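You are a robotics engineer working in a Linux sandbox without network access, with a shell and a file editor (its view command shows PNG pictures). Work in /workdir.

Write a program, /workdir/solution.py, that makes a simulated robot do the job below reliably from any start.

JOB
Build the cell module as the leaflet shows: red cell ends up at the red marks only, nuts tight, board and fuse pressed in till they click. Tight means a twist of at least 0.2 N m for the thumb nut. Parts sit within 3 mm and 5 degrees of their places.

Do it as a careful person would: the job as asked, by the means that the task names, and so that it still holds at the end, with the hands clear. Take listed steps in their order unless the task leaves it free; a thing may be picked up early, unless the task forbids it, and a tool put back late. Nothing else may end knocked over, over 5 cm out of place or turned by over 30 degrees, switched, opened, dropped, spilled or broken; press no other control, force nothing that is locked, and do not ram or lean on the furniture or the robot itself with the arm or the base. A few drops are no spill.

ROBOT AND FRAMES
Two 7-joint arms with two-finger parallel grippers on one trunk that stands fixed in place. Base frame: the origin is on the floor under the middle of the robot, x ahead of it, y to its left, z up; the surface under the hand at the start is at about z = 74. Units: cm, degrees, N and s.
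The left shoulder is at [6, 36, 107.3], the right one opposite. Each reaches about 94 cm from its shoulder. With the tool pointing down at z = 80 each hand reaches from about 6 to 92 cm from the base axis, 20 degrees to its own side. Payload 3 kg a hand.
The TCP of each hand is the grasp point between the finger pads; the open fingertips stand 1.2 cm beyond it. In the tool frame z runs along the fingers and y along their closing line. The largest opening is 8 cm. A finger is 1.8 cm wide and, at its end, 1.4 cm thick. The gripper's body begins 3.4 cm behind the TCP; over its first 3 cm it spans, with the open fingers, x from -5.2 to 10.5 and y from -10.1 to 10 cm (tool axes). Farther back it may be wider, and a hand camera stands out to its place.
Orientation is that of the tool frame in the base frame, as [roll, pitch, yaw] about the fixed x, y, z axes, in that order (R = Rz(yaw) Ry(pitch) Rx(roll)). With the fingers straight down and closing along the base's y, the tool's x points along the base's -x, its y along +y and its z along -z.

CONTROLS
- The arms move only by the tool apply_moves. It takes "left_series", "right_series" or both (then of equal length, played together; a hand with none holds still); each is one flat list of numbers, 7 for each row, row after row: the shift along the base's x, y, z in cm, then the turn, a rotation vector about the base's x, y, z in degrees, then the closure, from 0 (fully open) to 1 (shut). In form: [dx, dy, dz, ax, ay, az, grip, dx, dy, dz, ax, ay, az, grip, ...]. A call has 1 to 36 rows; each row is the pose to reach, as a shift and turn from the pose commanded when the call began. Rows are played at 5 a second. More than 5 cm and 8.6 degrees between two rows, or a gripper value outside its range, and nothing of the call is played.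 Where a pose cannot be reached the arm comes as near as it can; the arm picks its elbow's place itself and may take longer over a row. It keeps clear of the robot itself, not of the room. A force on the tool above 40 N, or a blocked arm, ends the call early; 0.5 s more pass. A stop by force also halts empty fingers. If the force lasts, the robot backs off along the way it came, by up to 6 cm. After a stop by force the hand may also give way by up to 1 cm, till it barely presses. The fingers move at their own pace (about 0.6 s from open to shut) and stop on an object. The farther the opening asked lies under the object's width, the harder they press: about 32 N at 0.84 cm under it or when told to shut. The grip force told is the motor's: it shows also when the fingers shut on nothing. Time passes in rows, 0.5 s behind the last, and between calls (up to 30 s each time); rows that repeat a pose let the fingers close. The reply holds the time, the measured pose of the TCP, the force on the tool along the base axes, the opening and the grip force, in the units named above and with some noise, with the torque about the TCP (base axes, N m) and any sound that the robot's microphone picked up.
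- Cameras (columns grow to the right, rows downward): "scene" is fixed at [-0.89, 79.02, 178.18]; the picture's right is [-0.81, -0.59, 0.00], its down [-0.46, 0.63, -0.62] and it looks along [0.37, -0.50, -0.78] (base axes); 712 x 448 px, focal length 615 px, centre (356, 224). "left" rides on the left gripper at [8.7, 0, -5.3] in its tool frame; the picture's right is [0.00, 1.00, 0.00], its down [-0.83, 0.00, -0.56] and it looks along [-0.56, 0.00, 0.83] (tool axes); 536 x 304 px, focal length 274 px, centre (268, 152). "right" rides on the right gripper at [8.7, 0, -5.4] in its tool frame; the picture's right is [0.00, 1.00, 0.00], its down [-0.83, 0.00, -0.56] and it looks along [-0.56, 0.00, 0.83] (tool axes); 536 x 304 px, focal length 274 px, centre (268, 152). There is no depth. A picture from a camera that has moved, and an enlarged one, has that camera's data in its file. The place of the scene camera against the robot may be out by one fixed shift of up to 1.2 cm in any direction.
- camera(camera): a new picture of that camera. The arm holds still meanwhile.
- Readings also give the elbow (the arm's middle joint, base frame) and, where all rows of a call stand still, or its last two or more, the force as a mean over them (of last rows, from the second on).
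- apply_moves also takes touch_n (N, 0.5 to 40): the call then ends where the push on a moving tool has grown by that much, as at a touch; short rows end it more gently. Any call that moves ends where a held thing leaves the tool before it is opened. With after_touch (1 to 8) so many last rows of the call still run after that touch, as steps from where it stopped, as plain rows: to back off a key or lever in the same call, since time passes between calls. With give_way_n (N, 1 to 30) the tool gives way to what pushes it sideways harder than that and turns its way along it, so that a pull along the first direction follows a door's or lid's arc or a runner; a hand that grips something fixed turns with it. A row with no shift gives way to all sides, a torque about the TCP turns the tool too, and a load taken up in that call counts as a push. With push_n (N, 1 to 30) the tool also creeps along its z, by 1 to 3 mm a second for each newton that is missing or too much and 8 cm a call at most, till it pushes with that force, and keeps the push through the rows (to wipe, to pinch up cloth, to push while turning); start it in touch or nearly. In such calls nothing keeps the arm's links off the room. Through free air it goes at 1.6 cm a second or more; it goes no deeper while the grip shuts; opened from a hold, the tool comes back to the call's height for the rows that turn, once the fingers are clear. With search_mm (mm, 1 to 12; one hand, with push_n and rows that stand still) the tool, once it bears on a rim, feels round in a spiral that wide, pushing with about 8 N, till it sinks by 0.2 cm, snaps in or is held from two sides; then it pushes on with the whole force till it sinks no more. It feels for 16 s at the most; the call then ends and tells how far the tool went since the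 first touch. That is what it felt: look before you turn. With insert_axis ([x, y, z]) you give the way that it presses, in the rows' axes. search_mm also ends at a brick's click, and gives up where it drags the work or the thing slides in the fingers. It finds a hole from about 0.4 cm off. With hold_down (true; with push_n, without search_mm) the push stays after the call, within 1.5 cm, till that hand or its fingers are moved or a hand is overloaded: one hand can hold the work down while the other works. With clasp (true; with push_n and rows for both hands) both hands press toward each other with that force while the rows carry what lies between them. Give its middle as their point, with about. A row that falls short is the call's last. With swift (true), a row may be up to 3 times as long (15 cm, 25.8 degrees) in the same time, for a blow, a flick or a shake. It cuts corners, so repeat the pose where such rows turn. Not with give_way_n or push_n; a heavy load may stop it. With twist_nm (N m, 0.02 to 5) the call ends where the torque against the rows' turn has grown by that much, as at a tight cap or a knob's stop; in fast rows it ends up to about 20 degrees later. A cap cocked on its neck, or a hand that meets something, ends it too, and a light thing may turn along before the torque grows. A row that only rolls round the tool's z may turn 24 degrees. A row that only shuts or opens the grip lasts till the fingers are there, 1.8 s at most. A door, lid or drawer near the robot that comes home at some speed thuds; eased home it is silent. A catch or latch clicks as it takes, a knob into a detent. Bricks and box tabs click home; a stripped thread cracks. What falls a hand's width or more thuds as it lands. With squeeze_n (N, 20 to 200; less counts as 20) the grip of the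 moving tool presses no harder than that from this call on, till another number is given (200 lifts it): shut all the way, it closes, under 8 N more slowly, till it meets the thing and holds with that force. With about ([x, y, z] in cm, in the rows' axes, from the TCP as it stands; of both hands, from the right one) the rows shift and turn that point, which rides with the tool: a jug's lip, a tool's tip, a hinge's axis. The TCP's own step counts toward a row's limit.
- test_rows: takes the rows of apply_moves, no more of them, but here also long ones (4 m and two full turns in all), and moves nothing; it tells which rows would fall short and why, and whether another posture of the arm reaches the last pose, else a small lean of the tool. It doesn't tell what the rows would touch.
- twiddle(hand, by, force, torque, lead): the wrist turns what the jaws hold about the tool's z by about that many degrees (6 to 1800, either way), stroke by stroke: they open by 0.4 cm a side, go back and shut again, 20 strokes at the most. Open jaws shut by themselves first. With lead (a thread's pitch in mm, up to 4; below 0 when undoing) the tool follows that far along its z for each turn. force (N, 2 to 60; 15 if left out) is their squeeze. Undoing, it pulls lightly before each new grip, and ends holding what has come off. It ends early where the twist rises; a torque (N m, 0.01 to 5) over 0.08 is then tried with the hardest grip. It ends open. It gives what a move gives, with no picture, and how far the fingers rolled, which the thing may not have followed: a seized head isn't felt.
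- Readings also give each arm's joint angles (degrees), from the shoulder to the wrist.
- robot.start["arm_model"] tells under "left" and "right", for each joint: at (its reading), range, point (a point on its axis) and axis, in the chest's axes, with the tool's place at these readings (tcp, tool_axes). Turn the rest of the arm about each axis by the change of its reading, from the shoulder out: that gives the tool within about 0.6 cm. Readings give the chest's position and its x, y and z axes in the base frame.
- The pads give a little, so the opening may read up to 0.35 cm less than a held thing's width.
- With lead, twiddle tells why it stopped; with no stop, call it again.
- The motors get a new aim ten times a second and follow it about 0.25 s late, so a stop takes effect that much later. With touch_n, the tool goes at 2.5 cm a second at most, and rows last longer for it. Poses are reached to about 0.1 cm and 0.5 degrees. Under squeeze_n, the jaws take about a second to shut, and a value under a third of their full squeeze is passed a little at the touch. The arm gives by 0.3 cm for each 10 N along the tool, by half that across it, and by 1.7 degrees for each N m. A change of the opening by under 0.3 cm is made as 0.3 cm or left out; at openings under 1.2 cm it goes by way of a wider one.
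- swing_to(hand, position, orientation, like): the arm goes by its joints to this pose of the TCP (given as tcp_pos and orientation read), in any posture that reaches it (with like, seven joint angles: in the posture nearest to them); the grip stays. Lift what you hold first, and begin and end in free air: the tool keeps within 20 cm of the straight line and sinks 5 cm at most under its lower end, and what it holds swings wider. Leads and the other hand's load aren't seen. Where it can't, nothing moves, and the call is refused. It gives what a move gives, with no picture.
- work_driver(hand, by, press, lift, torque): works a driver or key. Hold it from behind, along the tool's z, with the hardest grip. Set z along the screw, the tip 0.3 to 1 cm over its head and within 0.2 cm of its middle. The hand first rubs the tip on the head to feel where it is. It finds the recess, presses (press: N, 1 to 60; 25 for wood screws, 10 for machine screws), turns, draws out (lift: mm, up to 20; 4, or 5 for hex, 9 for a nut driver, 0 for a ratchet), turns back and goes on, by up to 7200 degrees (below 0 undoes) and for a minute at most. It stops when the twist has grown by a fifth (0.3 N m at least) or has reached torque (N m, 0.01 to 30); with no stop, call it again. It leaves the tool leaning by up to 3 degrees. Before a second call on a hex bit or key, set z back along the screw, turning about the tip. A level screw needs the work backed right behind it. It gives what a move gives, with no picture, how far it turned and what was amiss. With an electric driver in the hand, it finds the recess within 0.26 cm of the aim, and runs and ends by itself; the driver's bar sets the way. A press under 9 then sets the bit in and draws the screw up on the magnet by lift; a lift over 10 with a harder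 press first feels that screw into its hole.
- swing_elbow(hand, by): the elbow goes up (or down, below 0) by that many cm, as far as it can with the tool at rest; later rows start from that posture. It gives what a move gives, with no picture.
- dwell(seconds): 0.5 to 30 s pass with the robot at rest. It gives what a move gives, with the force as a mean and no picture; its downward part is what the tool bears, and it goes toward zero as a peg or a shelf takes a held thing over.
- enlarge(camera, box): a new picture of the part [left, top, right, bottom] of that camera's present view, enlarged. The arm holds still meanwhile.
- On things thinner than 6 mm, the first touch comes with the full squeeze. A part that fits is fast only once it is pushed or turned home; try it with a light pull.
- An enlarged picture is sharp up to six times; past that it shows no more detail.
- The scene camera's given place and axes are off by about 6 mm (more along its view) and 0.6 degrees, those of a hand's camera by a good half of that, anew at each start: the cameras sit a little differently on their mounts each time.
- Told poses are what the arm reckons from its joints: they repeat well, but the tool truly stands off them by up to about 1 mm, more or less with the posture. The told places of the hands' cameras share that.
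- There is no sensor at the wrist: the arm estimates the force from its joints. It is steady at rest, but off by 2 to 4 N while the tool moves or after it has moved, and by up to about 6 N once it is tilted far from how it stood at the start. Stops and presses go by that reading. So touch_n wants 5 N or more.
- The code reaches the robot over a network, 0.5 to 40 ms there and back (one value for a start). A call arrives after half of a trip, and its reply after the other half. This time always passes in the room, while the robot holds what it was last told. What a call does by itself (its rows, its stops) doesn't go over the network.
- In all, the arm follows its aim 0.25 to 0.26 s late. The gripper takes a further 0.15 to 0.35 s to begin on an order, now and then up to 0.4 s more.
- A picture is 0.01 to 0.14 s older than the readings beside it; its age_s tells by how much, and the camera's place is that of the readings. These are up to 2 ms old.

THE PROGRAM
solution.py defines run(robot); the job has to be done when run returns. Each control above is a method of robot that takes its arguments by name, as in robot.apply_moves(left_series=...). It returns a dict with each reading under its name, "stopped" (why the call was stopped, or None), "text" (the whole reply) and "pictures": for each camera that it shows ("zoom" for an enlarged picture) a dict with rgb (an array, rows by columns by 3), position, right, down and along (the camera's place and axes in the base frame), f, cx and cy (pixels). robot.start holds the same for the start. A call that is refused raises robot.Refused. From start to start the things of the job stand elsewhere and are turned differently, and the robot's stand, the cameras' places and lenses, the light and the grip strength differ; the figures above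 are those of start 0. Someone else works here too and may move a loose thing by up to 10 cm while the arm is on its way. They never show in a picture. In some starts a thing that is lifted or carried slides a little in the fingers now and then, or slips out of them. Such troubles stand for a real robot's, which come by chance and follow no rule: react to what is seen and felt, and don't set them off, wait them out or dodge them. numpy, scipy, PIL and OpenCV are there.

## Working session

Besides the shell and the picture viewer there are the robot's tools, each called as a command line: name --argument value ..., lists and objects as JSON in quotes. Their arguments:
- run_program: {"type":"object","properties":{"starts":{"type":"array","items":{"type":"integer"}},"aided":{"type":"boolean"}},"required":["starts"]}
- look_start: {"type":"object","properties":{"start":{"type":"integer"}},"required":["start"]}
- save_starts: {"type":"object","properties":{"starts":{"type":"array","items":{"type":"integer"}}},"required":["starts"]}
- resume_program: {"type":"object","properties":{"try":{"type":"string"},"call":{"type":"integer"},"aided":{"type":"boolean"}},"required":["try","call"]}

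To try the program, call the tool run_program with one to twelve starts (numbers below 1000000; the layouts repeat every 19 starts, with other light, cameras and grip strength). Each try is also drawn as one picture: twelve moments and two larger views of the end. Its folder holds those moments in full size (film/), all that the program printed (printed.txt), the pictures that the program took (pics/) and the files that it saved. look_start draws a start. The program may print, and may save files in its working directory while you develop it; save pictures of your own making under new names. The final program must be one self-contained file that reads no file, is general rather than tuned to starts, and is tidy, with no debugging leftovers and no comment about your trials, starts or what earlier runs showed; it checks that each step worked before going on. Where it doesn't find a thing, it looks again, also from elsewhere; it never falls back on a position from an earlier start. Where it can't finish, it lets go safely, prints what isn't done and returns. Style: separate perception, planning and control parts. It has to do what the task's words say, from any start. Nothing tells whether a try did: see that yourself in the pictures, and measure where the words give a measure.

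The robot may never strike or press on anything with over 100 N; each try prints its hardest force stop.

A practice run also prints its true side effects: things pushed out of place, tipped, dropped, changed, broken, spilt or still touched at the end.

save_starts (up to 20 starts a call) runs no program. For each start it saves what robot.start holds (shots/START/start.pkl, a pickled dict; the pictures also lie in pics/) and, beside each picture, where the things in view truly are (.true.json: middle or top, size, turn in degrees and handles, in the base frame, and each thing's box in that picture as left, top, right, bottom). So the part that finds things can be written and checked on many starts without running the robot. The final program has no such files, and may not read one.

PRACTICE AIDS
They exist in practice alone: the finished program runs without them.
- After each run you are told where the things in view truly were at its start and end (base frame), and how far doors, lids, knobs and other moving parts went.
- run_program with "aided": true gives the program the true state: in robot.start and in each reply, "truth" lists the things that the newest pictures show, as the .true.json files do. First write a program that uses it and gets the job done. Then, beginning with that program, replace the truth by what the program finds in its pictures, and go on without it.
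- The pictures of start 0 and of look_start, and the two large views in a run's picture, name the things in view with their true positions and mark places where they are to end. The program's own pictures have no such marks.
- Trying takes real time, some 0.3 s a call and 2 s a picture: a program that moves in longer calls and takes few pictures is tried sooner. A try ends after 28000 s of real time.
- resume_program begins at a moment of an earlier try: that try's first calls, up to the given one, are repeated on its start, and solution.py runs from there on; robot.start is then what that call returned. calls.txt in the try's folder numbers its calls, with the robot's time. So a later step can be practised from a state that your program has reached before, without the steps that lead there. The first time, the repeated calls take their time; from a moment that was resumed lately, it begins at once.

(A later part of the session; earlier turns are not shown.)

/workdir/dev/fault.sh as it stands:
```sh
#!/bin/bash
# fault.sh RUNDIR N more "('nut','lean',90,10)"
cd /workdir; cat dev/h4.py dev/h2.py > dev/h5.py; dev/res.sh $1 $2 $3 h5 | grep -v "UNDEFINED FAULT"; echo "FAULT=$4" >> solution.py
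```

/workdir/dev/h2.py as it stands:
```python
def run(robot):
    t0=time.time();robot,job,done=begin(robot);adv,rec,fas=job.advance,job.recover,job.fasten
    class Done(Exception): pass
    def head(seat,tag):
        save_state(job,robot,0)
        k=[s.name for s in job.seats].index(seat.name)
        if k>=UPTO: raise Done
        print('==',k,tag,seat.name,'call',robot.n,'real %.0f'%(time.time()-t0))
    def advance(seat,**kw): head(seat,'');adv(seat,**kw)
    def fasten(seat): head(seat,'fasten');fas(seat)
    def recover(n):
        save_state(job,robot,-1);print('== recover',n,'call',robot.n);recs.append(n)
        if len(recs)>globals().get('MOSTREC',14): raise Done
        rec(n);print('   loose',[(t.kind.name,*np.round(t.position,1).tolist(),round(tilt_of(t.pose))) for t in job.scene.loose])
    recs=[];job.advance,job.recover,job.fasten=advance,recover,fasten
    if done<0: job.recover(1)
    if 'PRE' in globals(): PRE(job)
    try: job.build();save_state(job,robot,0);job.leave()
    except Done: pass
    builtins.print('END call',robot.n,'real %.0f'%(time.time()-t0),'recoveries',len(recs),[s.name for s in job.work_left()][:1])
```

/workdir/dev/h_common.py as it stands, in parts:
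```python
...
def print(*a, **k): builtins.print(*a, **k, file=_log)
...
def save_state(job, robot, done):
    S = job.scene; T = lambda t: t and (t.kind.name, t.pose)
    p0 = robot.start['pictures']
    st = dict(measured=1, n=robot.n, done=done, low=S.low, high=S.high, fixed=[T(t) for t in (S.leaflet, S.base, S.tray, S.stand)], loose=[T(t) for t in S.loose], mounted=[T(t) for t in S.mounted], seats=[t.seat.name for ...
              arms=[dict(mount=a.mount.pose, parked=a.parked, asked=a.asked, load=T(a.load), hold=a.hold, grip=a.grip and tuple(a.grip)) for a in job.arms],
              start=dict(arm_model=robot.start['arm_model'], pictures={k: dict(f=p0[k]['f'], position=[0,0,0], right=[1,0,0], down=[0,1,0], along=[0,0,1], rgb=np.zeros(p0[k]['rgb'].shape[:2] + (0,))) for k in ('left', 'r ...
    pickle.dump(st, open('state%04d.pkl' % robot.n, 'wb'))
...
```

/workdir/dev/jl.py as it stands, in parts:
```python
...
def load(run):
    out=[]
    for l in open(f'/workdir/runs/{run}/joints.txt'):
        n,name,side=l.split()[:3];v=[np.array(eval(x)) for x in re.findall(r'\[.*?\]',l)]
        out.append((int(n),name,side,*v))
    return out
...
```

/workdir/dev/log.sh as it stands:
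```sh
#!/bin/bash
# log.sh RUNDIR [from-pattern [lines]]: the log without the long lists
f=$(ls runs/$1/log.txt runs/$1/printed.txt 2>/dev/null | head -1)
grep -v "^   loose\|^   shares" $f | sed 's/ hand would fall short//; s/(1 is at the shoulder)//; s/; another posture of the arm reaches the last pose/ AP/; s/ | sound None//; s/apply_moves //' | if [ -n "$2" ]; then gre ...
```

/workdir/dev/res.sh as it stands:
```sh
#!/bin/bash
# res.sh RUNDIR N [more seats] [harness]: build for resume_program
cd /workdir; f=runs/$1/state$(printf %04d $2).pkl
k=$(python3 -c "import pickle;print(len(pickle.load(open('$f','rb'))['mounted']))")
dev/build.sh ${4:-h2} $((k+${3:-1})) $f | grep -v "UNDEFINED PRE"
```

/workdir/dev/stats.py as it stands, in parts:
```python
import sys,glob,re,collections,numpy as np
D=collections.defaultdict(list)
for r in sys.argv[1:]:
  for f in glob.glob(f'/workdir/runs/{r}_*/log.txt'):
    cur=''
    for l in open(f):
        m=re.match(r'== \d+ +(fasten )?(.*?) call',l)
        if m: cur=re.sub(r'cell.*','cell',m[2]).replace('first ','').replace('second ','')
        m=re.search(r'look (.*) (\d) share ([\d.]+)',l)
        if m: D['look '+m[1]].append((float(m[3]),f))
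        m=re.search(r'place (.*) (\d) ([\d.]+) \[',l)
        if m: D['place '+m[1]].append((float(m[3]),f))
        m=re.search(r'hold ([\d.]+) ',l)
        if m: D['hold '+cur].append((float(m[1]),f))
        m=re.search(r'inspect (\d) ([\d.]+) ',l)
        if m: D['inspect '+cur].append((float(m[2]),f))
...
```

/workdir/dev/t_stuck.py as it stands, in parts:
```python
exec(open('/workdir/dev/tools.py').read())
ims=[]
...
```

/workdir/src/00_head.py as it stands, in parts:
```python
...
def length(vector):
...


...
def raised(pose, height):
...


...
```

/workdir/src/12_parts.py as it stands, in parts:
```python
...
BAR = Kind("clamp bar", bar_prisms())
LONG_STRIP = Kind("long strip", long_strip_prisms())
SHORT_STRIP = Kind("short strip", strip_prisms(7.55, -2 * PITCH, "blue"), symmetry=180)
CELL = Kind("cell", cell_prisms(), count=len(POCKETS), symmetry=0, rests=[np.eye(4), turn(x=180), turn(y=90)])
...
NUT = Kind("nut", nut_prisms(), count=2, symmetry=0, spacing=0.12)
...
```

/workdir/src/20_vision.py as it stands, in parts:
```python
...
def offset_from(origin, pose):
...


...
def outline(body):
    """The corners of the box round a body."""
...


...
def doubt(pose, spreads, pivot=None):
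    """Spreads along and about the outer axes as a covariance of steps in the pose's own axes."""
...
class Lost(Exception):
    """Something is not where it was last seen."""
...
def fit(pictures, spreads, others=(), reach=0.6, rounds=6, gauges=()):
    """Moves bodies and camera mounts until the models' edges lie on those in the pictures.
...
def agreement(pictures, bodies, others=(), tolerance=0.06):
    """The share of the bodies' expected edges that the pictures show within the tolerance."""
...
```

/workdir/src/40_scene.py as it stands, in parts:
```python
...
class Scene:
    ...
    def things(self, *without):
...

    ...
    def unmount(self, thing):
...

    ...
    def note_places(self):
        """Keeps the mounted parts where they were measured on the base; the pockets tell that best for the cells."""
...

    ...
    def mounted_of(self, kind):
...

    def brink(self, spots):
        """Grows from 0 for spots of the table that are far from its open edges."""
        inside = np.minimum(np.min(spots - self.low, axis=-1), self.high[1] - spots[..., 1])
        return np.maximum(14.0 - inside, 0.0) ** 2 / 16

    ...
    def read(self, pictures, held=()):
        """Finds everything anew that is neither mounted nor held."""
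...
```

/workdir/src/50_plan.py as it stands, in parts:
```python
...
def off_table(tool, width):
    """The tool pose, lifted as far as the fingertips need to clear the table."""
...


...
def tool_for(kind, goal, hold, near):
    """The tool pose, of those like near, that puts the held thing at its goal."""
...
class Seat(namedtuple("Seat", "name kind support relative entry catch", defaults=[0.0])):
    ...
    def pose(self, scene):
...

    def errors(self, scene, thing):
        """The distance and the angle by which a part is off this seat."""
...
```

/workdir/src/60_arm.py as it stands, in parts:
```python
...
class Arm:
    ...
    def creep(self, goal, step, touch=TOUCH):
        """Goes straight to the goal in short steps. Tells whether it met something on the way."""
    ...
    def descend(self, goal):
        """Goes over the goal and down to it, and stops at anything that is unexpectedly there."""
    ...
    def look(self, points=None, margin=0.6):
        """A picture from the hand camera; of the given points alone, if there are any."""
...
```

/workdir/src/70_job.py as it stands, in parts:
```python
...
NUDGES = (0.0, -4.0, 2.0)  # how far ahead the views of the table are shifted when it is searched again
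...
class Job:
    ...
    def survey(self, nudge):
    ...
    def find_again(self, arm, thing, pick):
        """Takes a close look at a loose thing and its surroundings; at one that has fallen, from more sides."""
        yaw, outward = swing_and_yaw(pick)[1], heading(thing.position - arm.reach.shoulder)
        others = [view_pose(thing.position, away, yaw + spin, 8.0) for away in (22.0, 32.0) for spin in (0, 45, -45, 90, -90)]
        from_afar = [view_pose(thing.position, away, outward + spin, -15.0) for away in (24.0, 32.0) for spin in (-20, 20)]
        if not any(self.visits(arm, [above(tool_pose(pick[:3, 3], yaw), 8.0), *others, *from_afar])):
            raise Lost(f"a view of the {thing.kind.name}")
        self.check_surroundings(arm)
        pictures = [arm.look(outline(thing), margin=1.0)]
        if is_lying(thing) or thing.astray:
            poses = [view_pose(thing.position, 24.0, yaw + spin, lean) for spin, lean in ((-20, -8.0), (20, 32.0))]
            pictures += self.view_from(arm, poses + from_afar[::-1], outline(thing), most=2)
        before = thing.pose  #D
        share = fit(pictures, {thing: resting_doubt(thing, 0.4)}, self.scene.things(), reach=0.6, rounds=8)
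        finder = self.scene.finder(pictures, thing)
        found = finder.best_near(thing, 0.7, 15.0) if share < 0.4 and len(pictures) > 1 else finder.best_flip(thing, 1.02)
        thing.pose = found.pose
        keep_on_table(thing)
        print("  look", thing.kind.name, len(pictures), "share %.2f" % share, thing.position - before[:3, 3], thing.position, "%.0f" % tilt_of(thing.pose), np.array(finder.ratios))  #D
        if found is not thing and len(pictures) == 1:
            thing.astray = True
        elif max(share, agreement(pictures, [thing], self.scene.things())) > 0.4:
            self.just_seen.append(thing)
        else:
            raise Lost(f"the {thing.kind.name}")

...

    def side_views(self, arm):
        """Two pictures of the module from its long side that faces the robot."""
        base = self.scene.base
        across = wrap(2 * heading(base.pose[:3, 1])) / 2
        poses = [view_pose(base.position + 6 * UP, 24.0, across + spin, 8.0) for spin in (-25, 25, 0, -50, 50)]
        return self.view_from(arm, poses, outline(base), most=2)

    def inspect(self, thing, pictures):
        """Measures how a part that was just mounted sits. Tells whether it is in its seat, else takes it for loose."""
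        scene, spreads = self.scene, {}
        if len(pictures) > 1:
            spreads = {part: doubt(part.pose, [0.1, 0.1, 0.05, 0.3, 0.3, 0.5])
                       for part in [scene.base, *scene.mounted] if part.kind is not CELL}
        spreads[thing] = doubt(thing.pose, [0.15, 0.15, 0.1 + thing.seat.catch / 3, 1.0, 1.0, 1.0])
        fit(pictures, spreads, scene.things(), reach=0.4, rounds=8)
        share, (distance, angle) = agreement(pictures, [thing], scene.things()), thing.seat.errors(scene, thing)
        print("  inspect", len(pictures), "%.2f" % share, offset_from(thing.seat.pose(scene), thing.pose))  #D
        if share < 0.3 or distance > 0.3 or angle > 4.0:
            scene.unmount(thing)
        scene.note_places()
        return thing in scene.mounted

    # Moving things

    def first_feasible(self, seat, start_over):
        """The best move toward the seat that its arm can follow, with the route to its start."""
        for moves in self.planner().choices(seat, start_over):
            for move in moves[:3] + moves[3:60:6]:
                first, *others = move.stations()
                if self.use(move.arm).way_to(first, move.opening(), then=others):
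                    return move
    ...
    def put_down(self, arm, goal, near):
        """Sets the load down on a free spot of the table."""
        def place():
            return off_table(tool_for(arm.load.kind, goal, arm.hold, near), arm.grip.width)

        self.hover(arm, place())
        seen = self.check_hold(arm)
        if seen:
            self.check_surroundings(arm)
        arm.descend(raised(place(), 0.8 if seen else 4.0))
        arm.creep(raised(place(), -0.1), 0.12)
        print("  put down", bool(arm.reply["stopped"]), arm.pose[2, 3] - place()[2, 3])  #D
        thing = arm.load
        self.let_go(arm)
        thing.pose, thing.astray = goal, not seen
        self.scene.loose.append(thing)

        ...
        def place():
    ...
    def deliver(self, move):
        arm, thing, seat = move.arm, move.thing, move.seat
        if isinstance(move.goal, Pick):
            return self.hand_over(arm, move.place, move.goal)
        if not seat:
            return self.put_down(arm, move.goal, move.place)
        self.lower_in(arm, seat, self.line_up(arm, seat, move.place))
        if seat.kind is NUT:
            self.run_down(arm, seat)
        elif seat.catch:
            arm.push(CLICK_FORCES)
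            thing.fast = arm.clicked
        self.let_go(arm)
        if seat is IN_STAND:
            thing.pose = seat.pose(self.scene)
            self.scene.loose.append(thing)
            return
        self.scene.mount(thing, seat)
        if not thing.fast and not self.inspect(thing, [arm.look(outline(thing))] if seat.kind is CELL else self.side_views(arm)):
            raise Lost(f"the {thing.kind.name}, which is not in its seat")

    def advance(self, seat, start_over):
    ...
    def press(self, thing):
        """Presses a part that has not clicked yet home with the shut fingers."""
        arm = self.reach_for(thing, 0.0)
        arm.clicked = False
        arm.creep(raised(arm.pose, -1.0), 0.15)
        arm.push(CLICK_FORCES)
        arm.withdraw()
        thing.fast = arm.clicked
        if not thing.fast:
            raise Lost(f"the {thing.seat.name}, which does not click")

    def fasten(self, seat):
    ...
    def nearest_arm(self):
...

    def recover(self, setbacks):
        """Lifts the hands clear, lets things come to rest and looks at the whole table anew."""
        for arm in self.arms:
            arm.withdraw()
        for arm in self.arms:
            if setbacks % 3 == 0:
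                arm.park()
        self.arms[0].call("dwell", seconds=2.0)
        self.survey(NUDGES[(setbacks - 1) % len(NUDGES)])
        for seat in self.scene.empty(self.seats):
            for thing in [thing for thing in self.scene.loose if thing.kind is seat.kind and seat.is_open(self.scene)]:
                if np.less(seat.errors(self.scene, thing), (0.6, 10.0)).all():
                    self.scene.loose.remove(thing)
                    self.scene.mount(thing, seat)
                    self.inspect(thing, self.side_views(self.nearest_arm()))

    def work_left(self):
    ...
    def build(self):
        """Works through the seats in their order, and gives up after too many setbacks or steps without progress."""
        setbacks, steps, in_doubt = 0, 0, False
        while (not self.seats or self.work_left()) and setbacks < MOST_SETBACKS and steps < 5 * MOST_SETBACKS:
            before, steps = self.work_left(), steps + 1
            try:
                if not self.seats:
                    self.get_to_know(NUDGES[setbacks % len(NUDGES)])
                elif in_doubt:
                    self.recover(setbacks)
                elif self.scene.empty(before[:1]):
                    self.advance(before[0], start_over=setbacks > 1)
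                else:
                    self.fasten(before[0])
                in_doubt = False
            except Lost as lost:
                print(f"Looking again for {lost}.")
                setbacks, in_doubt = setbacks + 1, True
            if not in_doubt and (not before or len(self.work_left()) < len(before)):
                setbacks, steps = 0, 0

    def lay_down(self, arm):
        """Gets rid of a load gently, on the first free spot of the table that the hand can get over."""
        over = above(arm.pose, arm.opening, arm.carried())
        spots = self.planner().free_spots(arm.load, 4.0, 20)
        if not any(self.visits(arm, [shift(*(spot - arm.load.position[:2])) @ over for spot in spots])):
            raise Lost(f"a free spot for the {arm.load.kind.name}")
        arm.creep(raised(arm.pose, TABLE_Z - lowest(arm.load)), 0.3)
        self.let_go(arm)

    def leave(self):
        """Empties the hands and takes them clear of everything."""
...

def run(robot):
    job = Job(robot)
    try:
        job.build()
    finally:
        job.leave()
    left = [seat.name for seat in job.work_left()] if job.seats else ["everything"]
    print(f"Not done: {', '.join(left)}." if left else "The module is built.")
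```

```bash
cd /workdir; sed -i 's/elif max(share, agreement(pictures, \[thing\], self.scene.things())) > 0.4:/elif max(share, agreement(pictures, [thing], self.scene.things())) > 0.35:/' src/70_job.py; W=260 dev/log.sh 048_start35 "== 19" 30; sed -n '800,812p' runs/048_start35/calls.txt | cut -c1-200; grep -E "^80[3-9]|^81[0-2]" runs/048_start35/joints.txt | cut -c1-200
```

```text
== 19  fuse call 782 real 899
  strange 0.0  [101]  look fuse 3 share 0.87 [ 0.03 -0.1  -0.17] [ 78.59 -57.87  74.39] 90
  gripped right 2.98 [0.  0.  0.4] (2, 3.1, 90, 0, 0, 0.0, 0.0, 0.5) [-0.02 -0.02 -0.04]
  [102]  hold 0.88 [0.02 0.01 0.02] [ 0.19 -1.61 -0.17]
  strange 1.9  put down False -0.04980409886645987
   call 807 STOP stopped in row 1 (right hand): the force on the tool passed its limit at 40 N (the readings are from after the stop); the commanded pose is now the measured one
== 19  fuse call 808 real 911
  strange 1.3  [103]  look fuse 3 share 0.85 [-0.03  0.05  0.  ] [ 60.97 -37.95  74.43] 90
  gripped right 2.81 [0.  0.  1.8] (2, 2.9, 0, 50, 0.0, 0.0, 0.0, 0.0) [-0.03  0.01 -0.05]
  [104]  place clamp bar 2 0.61 [-0.01 -0.01  0.02 -0.   -0.01 -0.03]
  [105]  hold 0.96 [ 0.08 -0.01  0.01] [ 0.13 -1.02 -0.09]
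   call 840 STOP stopped in row 6 (right hand): touch
  seat True 0.50 [0.2, -0.6, -1.5] [ 0.05 -0.  ]
   call 841 STOP  | sound snap
   push 18.0 True [ 66.85 -23.48  86.41] [-1.7, 0.0, 17.4] 
800 1371.1 s test_rows
801 1374.6 s apply_moves
802 1374.6 s enlarge
803 1374.6 s camera
804 1375.8 s apply_moves
805 1380.9 s apply_moves
806 1383.3 s apply_moves
807 1384.2 s apply_moves
808 1386.3 s apply_moves
809 1386.4 s test_rows
810 1386.4 s test_rows
811 1389.9 s apply_moves
812 1389.9 s camera
804 apply_moves right [-7.0, 17.9, 4.3, 127.4, -1.9, 35.0, 7.7] [23.51, -37.51, 134.81] [60.88, -38.5, 87.27] [179.8, -0.2, 170.9]
805 apply_moves right [-5.9, 33.0, 2.9, 124.6, -3.6, 22.7, 8.4] [30.08, -38.09, 129.3] [61.01, -38.5, 76.2] [179.8, -0.3, 171.4]
806 apply_moves right [-5.6, 34.3, 2.7, 124.3, -3.5, 21.7, 8.9] [30.49, -38.0, 128.79] [60.94, -38.43, 75.29] [179.8, -0.3, 170.9]
807 apply_moves right [-5.5, 34.3, 2.6, 124.3, -3.6, 21.6, 9.0] [30.59, -37.99, 128.71] [60.93, -38.41, 75.22] [179.9, -0.3, 170.9]
808 apply_moves right [-6.5, 17.9, 3.9, 127.3, -1.7, 35.0, 7.7] [23.49, -37.4, 134.81] [60.89, -38.4, 87.27] [179.8, -0.3, 170.9]
811 apply_moves right [7.0, 18.2, -10.7, 127.5, 5.9, 34.8, 90.7] [23.6, -35.4, 134.79] [60.76, -39.81, 87.17] [-179.9, 0.0, 81.2]
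```

```bash
cd /workdir; cat src/20_vision.py
```

```text
# ======================================================================================
# Perception: pictures and model fitting
# ======================================================================================

def colour_space(rgb):
    """Log colours as (damped brightness, red-green, yellow-blue): shadows change little in it."""
    mix = np.array([[0.35, 0.35, 0.35], [0.707, -0.707, 0.0], [0.408, 0.408, -0.816]], np.float32)
    return np.log(np.asarray(rgb, np.float32) + 14.0) @ mix.T


def shaded(paint, upward):
    """The colour of paints, given by index, on faces whose normals point that far upward."""
    return colour_space(PAINT_RGB[paint] * (0.55 + 0.45 * np.clip(upward, 0, 1))[..., None])


def nudged(pose, step):
    """The pose moved by a shift (cm) and a turn (degrees) in its own axes."""
    return pose @ shift(*step[:3]) @ turn(*step[3:])


def offset_from(origin, pose):
    relative = inverse(origin) @ pose
    return np.append(relative[:3, 3], rotation_between(np.eye(4), relative))


class Body:
    """A shape at a pose."""

    def __init__(self, shape, pose):
        self.shape, self.pose = shape, pose

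    @property
    def position(self):
        return self.pose[:3, 3]


def outline(body):
    """The corners of the box round a body."""
    return apply(body.pose, body.shape.bounds)


def lowest(body):
    return apply(body.pose, body.shape.wire)[:, 2].min()


def separation(first, second, most=1.0):
    """The gap between two bodies, up to most; negative where they overlap."""
    if length(first.position - second.position) > first.shape.radius + second.shape.radius + most:
        return most
    return min(one.shape.clearance(apply(inverse(one.pose) @ other.pose, other.shape.wire), most)
               for one, other in ((first, second), (second, first)))


def doubt(pose, spreads, pivot=None):
    """Spreads along and about the outer axes as a covariance of steps in the pose's own axes."""
    effect = np.eye(6)
    if pivot is not None:
        effect[:3, 3:] = np.radians(np.cross(np.eye(3), pose[:3, 3] - pivot)).T
    effect = np.kron(np.eye(2), pose[:3, :3].T) @ effect
    return effect @ np.diag(np.square(spreads)) @ effect.T


class Lost(Exception):
    """Something is not where it was last seen."""


class Mount:
    """How a hand camera truly sits, as a pose relative to its told place."""

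    def __init__(self):
        self.pose = np.eye(4)


def told_pose(data):
    """Where a picture's camera is said to be; it looks along its z."""
    pose = shift(*data["position"])
    pose[:3, :3] = Rotation.from_matrix(np.column_stack([data["right"], data["down"], data["along"]])).as_matrix()
    return pose


class Picture:
    """A hand camera's picture, with the bodies that ride on the hand at that moment."""

    def __init__(self, data, mount, riders=()):
        self.rgb, self.mount, self.riders = np.asarray(data["rgb"]), mount, list(riders)
        self.focal, self.centre = float(data["f"]), np.array([data["cx"], data["cy"]], float)
        self.size = np.array(self.rgb.shape[1::-1])
        self.told = told_pose(data)
        self.colours = colour_space(self.rgb)
        self._blurred = {}

    @property
    def pose(self):
        return self.told @ self.mount.pose

    def project(self, points):
        local = apply(inverse(self.pose), points)
        return self.centre + self.focal * local[..., :2] / np.maximum(local[..., 2:], 1e-3)

    def rays(self, pixels):
        flat = (np.asarray(pixels, float) - self.centre) / self.focal
        return unit(np.concatenate([flat, np.ones_like(flat[..., :1])], -1)) @ self.pose[:3, :3].T

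    def on_level(self, pixels, z):
        """Where the pixels' rays meet the level plane at height z."""
        origin, rays = self.pose[:3, 3], self.rays(pixels)
        return origin + rays * (z - origin[2]) / np.minimum(rays[..., 2:], -1e-3)

    def shows(self, pixels, margin=0.0):
        return ((pixels > margin) & (pixels < self.size - margin)).all(-1)

    def sample(self, pixels, blur):
        blur = round(blur * 2) / 2
        if blur not in self._blurred:
            self._blurred[blur] = cv2.GaussianBlur(self.colours, (0, 0), blur)
        grid = (pixels - 0.5).astype(np.float32)
        return cv2.remap(self._blurred[blur], grid[..., 0], grid[..., 1], cv2.INTER_LINEAR,
                         borderMode=cv2.BORDER_REPLICATE)

    def trace(self, pixels, bodies):
        """What the model shows at the pixels: depth, paint and the upward part of the normal."""
        origin, rays = self.pose[:3, 3], self.rays(pixels)
        depth = (TABLE_Z - origin[2]) / np.minimum(rays[:, 2], -1e-3)
        paint, upward = np.full(len(rays), PAINT_INDEX["table"]), np.ones(len(rays))
        for body in [*bodies, *self.riders]:
            back = inverse(body.pose)
            its_depth, its_paint, normal = body.shape.cast(apply(back, origin), rays @ back[:3, :3].T)
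            nearer = its_depth < depth
            depth[nearer], paint[nearer] = its_depth[nearer], its_paint[nearer]
            upward[nearer] = normal[nearer] @ body.pose[2, :3]
        return depth, paint, upward


class Edges:
    """The edge points of a body that a picture should show, with the colour step across each."""

    MOST = 700

    def __init__(self, picture, body, others):
        self.picture, self.body = picture, body
        shape = body.shape
        eye = apply(inverse(body.pose), picture.pose[:3, 3])
        sight = eye - shape.points
        front_a, front_b = (sight * shape.face_a).sum(1) > 0, (sight * shape.face_b).sum(1) > 0
        chosen = np.nonzero(np.where(shape.upright, front_a != front_b, front_a | front_b))[0]
        chosen = chosen[picture.shows(picture.project(apply(body.pose, shape.points[chosen])), 4)]
        self.index = chosen[::len(chosen) // (2 * self.MOST) + 1]
        pixels, normals = self.locate()
        bodies = [body] + [other for other in others if other is not body]
        depth, paint, upward = picture.trace(np.vstack([pixels - 1.2 * normals, pixels + 1.2 * normals]), bodies)
        before, after = np.split(shaded(paint, upward), 2)
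        own_depth = np.linalg.norm(sight[self.index], axis=1)
        slack = 0.1 + 5 * own_depth / picture.focal + 0.6 * shape.upright[self.index]
        nearest = np.minimum(*np.split(depth, 2))
        touches = np.minimum(*np.split(np.abs(depth - np.tile(own_depth, 2)), 2)) < slack
        step = after - before
        step[np.logical_or(*np.split(paint == PAINT_INDEX["fins"], 2)), 0] = 0.0  # bare metal may be of any brightness
        vague, unknown = (np.logical_or(*np.split(flags, 2)) for flags in (VAGUE[paint], paint == PAINT_INDEX["unknown"]))
        known = ~vague | (~unknown & (np.linalg.norm(step[:, 1:], axis=1) > 0.35))
        usable = known & touches & (nearest > own_depth - slack) & (np.linalg.norm(step, axis=1) > 0.25)
        same_paint = np.equal(*np.split(paint, 2))
        self.index, self.step = self.index[usable], step[usable]
        self.before_room = (np.maximum(*np.split(depth, 2)) > 4 * own_depth + 30)[usable]  # which is of any colour
        self.trust = np.where(same_paint, 0.3, 1.0)[usable]

    def locate(self):
        shape, pose = self.body.shape, self.body.pose
        points = shape.points[self.index]
        pixels = self.picture.project(apply(pose, points))
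        along = unit(self.picture.project(apply(pose, points + 0.01 * shape.tangents[self.index])) - pixels)
        return pixels, along[:, ::-1] * [1, -1]

    def match(self, reach):
        """Looks across each edge point, up to reach pixels either way, for its colour step."""
        pixels, self.normals = self.locate()
        self.found, self.targets = np.zeros(len(pixels), bool), pixels
        if not len(pixels):
            return
        stride = max(0.5, reach / 16)
        offsets = np.arange(-np.ceil(reach / stride) - 2, np.ceil(reach / stride) + 3) * stride
        blur = max(1.0, stride)
        profile = self.picture.sample(pixels[:, None] + offsets[:, None] * self.normals[:, None], blur)
        slope = (profile[:, 2:] - profile[:, :-2]) * (2.5 * blur / (2 * stride))
        response = np.einsum("nkc,nc->nk", slope, unit(self.step))
        response *= np.clip(response / (np.linalg.norm(slope, axis=2) + 1e-6), 0, 1)
        response[self.before_room] = np.linalg.norm(slope[self.before_room], axis=2)
        left, middle, right = response[:, :-2], response[:, 1:-1], response[:, 2:]
        offsets = offsets[2:-2]
        enough = np.minimum(0.12 * np.linalg.norm(self.step, axis=1, keepdims=True), 0.1) + 0.02
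        peaks = (middle >= left) & (middle > right) & (middle > enough)
        best = np.where(peaks, np.sqrt(np.abs(middle)) * np.exp(-0.5 * (offsets / reach) ** 2), 0).argmax(1)
        pick = np.arange(len(best)), best
        bend = np.minimum(left[pick] - 2 * middle[pick] + right[pick], -1e-9)
        distance = offsets[best] + stride * np.clip(0.5 * (left[pick] - right[pick]) / bend, -1, 1)
        self.found, self.targets = peaks[pick], pixels + distance[:, None] * self.normals

    def errors(self):
        """The pixel errors of the matched points, and their slopes by a step of the body and of the camera."""
        points = self.body.shape.points[self.index]
        relative = inverse(self.picture.pose) @ self.body.pose
        seen = apply(relative, points)
        flat = seen[:, :2] / seen[:, 2:]
        error = ((self.targets - self.picture.centre - self.picture.focal * flat) * self.normals).sum(1)
        pull = np.column_stack([self.normals, -(self.normals * flat).sum(1)]) * self.picture.focal / seen[:, 2:]
        own_pull = pull @ relative[:3, :3]
        by_body = np.hstack([own_pull, np.radians(np.cross(points, own_pull))])
        return error, by_body, -np.hstack([pull, np.radians(np.cross(seen, pull))])

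    def support(self, pixels=1.5):
        """Weight of the edge points that the picture confirms, and of all that it should show."""
        self.match(2 * pixels)
        good = self.found & (np.abs(self.errors()[0]) < pixels)
        return self.trust[good].sum(), self.trust.sum()


def fit(pictures, spreads, others=(), reach=0.6, rounds=6, gauges=()):
    """Moves bodies and camera mounts until the models' edges lie on those in the pictures.

    spreads maps each thing that may move to the doubt about its present pose (three shifts, three
    turns, in its own axes); reach is how far off it may be at first. gauges are further pictures,
    each with a body whose pose is known. Returns the share of the expected edges that the pictures confirm.
    """
    things = list(spreads)
    bodies = [thing for thing in things if isinstance(thing, Body)]
    priors = [thing.pose for thing in things]
    stiffness = block_diag(*(np.linalg.inv(spread if np.ndim(spread) == 2 else np.diag(np.square(spread)))
                             for spread in spreads.values()))
    for number in range(rounds):
        if number % 2 == 0:
            sets = [Edges(picture, body, [*bodies, *others]) for picture in pictures for body in bodies]
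            sets += [Edges(picture, body, ()) for picture, body in gauges]
        scales = []
        for edges in sets:
            widest = max(3.0, reach * edges.picture.focal / length(edges.body.position - edges.picture.pose[:3, 3]))
            scales.append(widest * (3.0 / widest) ** min(1.0, number / max(1, rounds - 2)))
            edges.match(scales[-1])
        for softness in (0.6, 0.35, 0.2):
            matrix = stiffness.copy()
            vector = -stiffness @ np.concatenate([offset_from(p, t.pose) for p, t in zip(priors, things)])
            for edges, scale in zip(sets, scales):
                error, by_body, by_camera = edges.errors()
                slopes = np.zeros((len(error), 6 * len(things)))
                for thing in (edges.body, edges.picture.mount):
                    if thing in spreads:
                        slopes[:, 6 * things.index(thing):][:, :6] = by_body if thing is edges.body else by_camera
                weight = edges.found * edges.trust / (1 + (error / (softness * scale)) ** 2) ** 2 / (0.5 * scale) ** 2
                matrix += slopes.T @ (slopes * weight[:, None])
                vector += slopes.T @ (weight * error)
            for thing, step in zip(things, np.linalg.solve(matrix, vector).reshape(-1, 6)):
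                thing.pose = nudged(thing.pose, step)
    return agreement(pictures, bodies, others)


def agreement(pictures, bodies, others=(), tolerance=0.06):
    """The share of the bodies' expected edges that the pictures show within the tolerance."""
    confirmed, expected = 0.0, 0.0
    for picture, body in itertools.product(pictures, bodies):
        pixels = max(1.2, tolerance * picture.focal / length(body.position - picture.pose[:3, 3]))
        good, total = Edges(picture, body, [*bodies, *others]).support(pixels)
        confirmed, expected = confirmed + good, expected + total
    return confirmed / max(expected, 15.0)
```

```bash
cd /workdir; python3 - <<'E'
import sys;sys.path.insert(0,'/workdir/dev');from ed import *
sub('70','''        def place():
            return off_table(tool_for(arm.load.kind, goal, arm.hold, near), arm.grip.width)
''','''        def place(height=0.0):
            return off_table(raised(tool_for(arm.load.kind, goal, arm.hold, near), height), arm.grip.width)
''')
sub('70','''        arm.descend(raised(place(), 0.8 if seen else 4.0))
        arm.creep(raised(place(), -0.1), 0.12)
''','''        arm.descend(place(1.0 if seen else 4.0))
        arm.creep(place(-0.1), 0.12)
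''')
sub('70','''        self.survey(NUDGES[(setbacks - 1) % len(NUDGES)])
''','''        self.survey(NUDGES[(setbacks - 1) % len(NUDGES)])
        for thing in self.scene.lying_on_top():
            self.confirm(thing)
''')
sub('70','''        if not thing.fast and not self.inspect(thing, [arm.look(outline(thing))] if seat.kind is CELL else self.side_views(arm)):
            raise Lost(f"the {thing.kind.name}, which is not in its seat")
''','''        if not thing.fast:
            self.confirm(thing, [arm.look(outline(thing))] if seat.kind is CELL else self.side_views(arm))
''')
sub('70','''    def side_views(self, arm):
        """Two pictures of the module from its long side that faces the robot."""
        base = self.scene.base
''','''    def side_views(self, arm=None):
        """Two pictures of the module from its long side that faces the robot."""
        base = self.scene.base
        arm = arm or min(self.arms, key=lambda one: length(one.reach.shoulder - base.position))
''')
cut('70','    def inspect(self, thing, pictures):','    # Moving things','''    def sits_well(self, thing, pictures):
        """Measures a mounted part and the module round it. Tells whether the part is in its seat."""
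        scene, spreads = self.scene, {}
        if len(pictures) > 1:
            spreads = {part: doubt(part.pose, [0.1, 0.1, 0.05, 0.3, 0.3, 0.5])
                       for part in [scene.base, *scene.mounted] if part.kind is not CELL}
        spreads[thing] = doubt(thing.pose, [0.15, 0.15, 0.1 + thing.seat.catch / 3, 1.0, 1.0, 1.0])
        fit(pictures, spreads, scene.things(), reach=0.4, rounds=8)
        scene.note_places()
        share, (distance, angle) = agreement(pictures, [thing], scene.things()), thing.seat.errors(scene, thing)
        print("  inspect", len(pictures), "%.2f" % share, thing.kind.name, offset_from(thing.seat.pose(scene), thing.pose))  #D
        return share > 0.3 and distance < 0.3 and angle < 4.0

''')
E
grep -n "inspect\|nearest_arm" src/*.py dev/h*.py
```

```text
src/70_job.py:180:        print("  inspect", len(pictures), "%.2f" % share, thing.kind.name, offset_from(thing.seat.pose(scene), thing.pose))  #D
src/70_job.py:418:    def nearest_arm(self):
src/70_job.py:437:                    self.inspect(thing, self.side_views(self.nearest_arm()))
```

```bash
cd /workdir; python3 - <<'E'
import sys;sys.path.insert(0,'/workdir/dev');from ed import *
cut('70','    def sits_well(self, thing, pictures):','    # Moving things','''    def inspect(self, thing, pictures):
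        """Measures how a mounted part sits. Tells whether it is in its seat, else takes it for loose."""
        scene, spreads = self.scene, {}
        if len(pictures) > 1:
            spreads = {part: doubt(part.pose, [0.1, 0.1, 0.05, 0.3, 0.3, 0.5])
                       for part in [scene.base, *scene.mounted] if part.kind is not CELL}
        spreads[thing] = doubt(thing.pose, [0.15, 0.15, 0.1 + thing.seat.catch / 3, 1.0, 1.0, 1.0])
        fit(pictures, spreads, scene.things(), reach=0.4, rounds=8)
        share, (distance, angle) = agreement(pictures, [thing], scene.things()), thing.seat.errors(scene, thing)
        print("  inspect", len(pictures), "%.2f" % share, thing.kind.name, offset_from(thing.seat.pose(scene), thing.pose))  #D
        if share < 0.3 or distance > 0.3 or angle > 4.0:
            scene.unmount(thing)
        scene.note_places()
        return thing in scene.mounted

    def confirm(self, thing, pictures):
        if not self.inspect(thing, pictures):
            raise Lost(f"the {thing.kind.name}, which is not in its seat")

''')
cut('70','    def nearest_arm(self):','    def recover(','')
sub('70','self.side_views(self.nearest_arm()))','self.side_views())')
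sub('70','''            self.confirm(thing)
''','''            self.confirm(thing, self.side_views())
''')
sub('40','''    def brink(self''','''    def lying_on_top(self):
        """The strips or the bar, while nothing holds them down."""
        if self.mounted_of(NUT):
            return []
        return self.mounted_of(BAR) or self.mounted_of(SHORT_STRIP) + self.mounted_of(LONG_STRIP)

    def brink(self''')
sub('70','''            except Lost as lost:
                print(f"Looking again for {lost}.")
''','''            except Lost as lost:
                print(f"Looking again for {lost}.")
''')
sub('70','''    def lay_down(self, arm):''','''    def review(self):
        """Takes a last look at the parts on the clamp bar."""
        pictures = self.side_views()
        for thing in [thing for thing in self.scene.mounted if thing.seat.support is BAR]:
            self.inspect(thing, pictures)

    def lay_down(self, arm):''')
cut('70','def run(robot):',None,'') if False else None
s=open('/workdir/src/70_job.py').read()
s=s[:s.index('def run(robot):')]+'''def run(robot):
    job = Job(robot)
    try:
        job.build()
        if job.seats and not job.work_left():
            job.review()
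    except Exception as error:  # whatever it is, the hands have to be emptied and taken clear
        print(f"Stopped early: {error!r}")
    job.leave()
    left = [seat.name for seat in job.work_left()] if job.seats else ["everything"]
    print(f"Not done: {', '.join(left)}." if left else "The module is built.")
'''
open('/workdir/src/70_job.py','w').write(s)
s=open('/workdir/dev/h2.py').read()
s=s.replace("try: job.build();save_state(job,robot,0);job.leave()","try: job.build();save_state(job,robot,0);job.work_left() or job.review();job.leave()")
open('/workdir/dev/h2.py','w').write(s)
s=open('/workdir/dev/stats.py').read()
s=s.replace("""r'inspect (\\d) ([\\d.]+) ',l)
        if m: D['inspect '+cur]""","""r'inspect (\\d) ([\\d.]+) ([a-z ]*)',l)
        if m: D['inspect '+(m[3] or cur)]""")
open('/workdir/dev/stats.py','w').write(s)
E
dev/build.sh h2
```

```text
UNDEFINED PRE in run 2501
2521 solution.py
```

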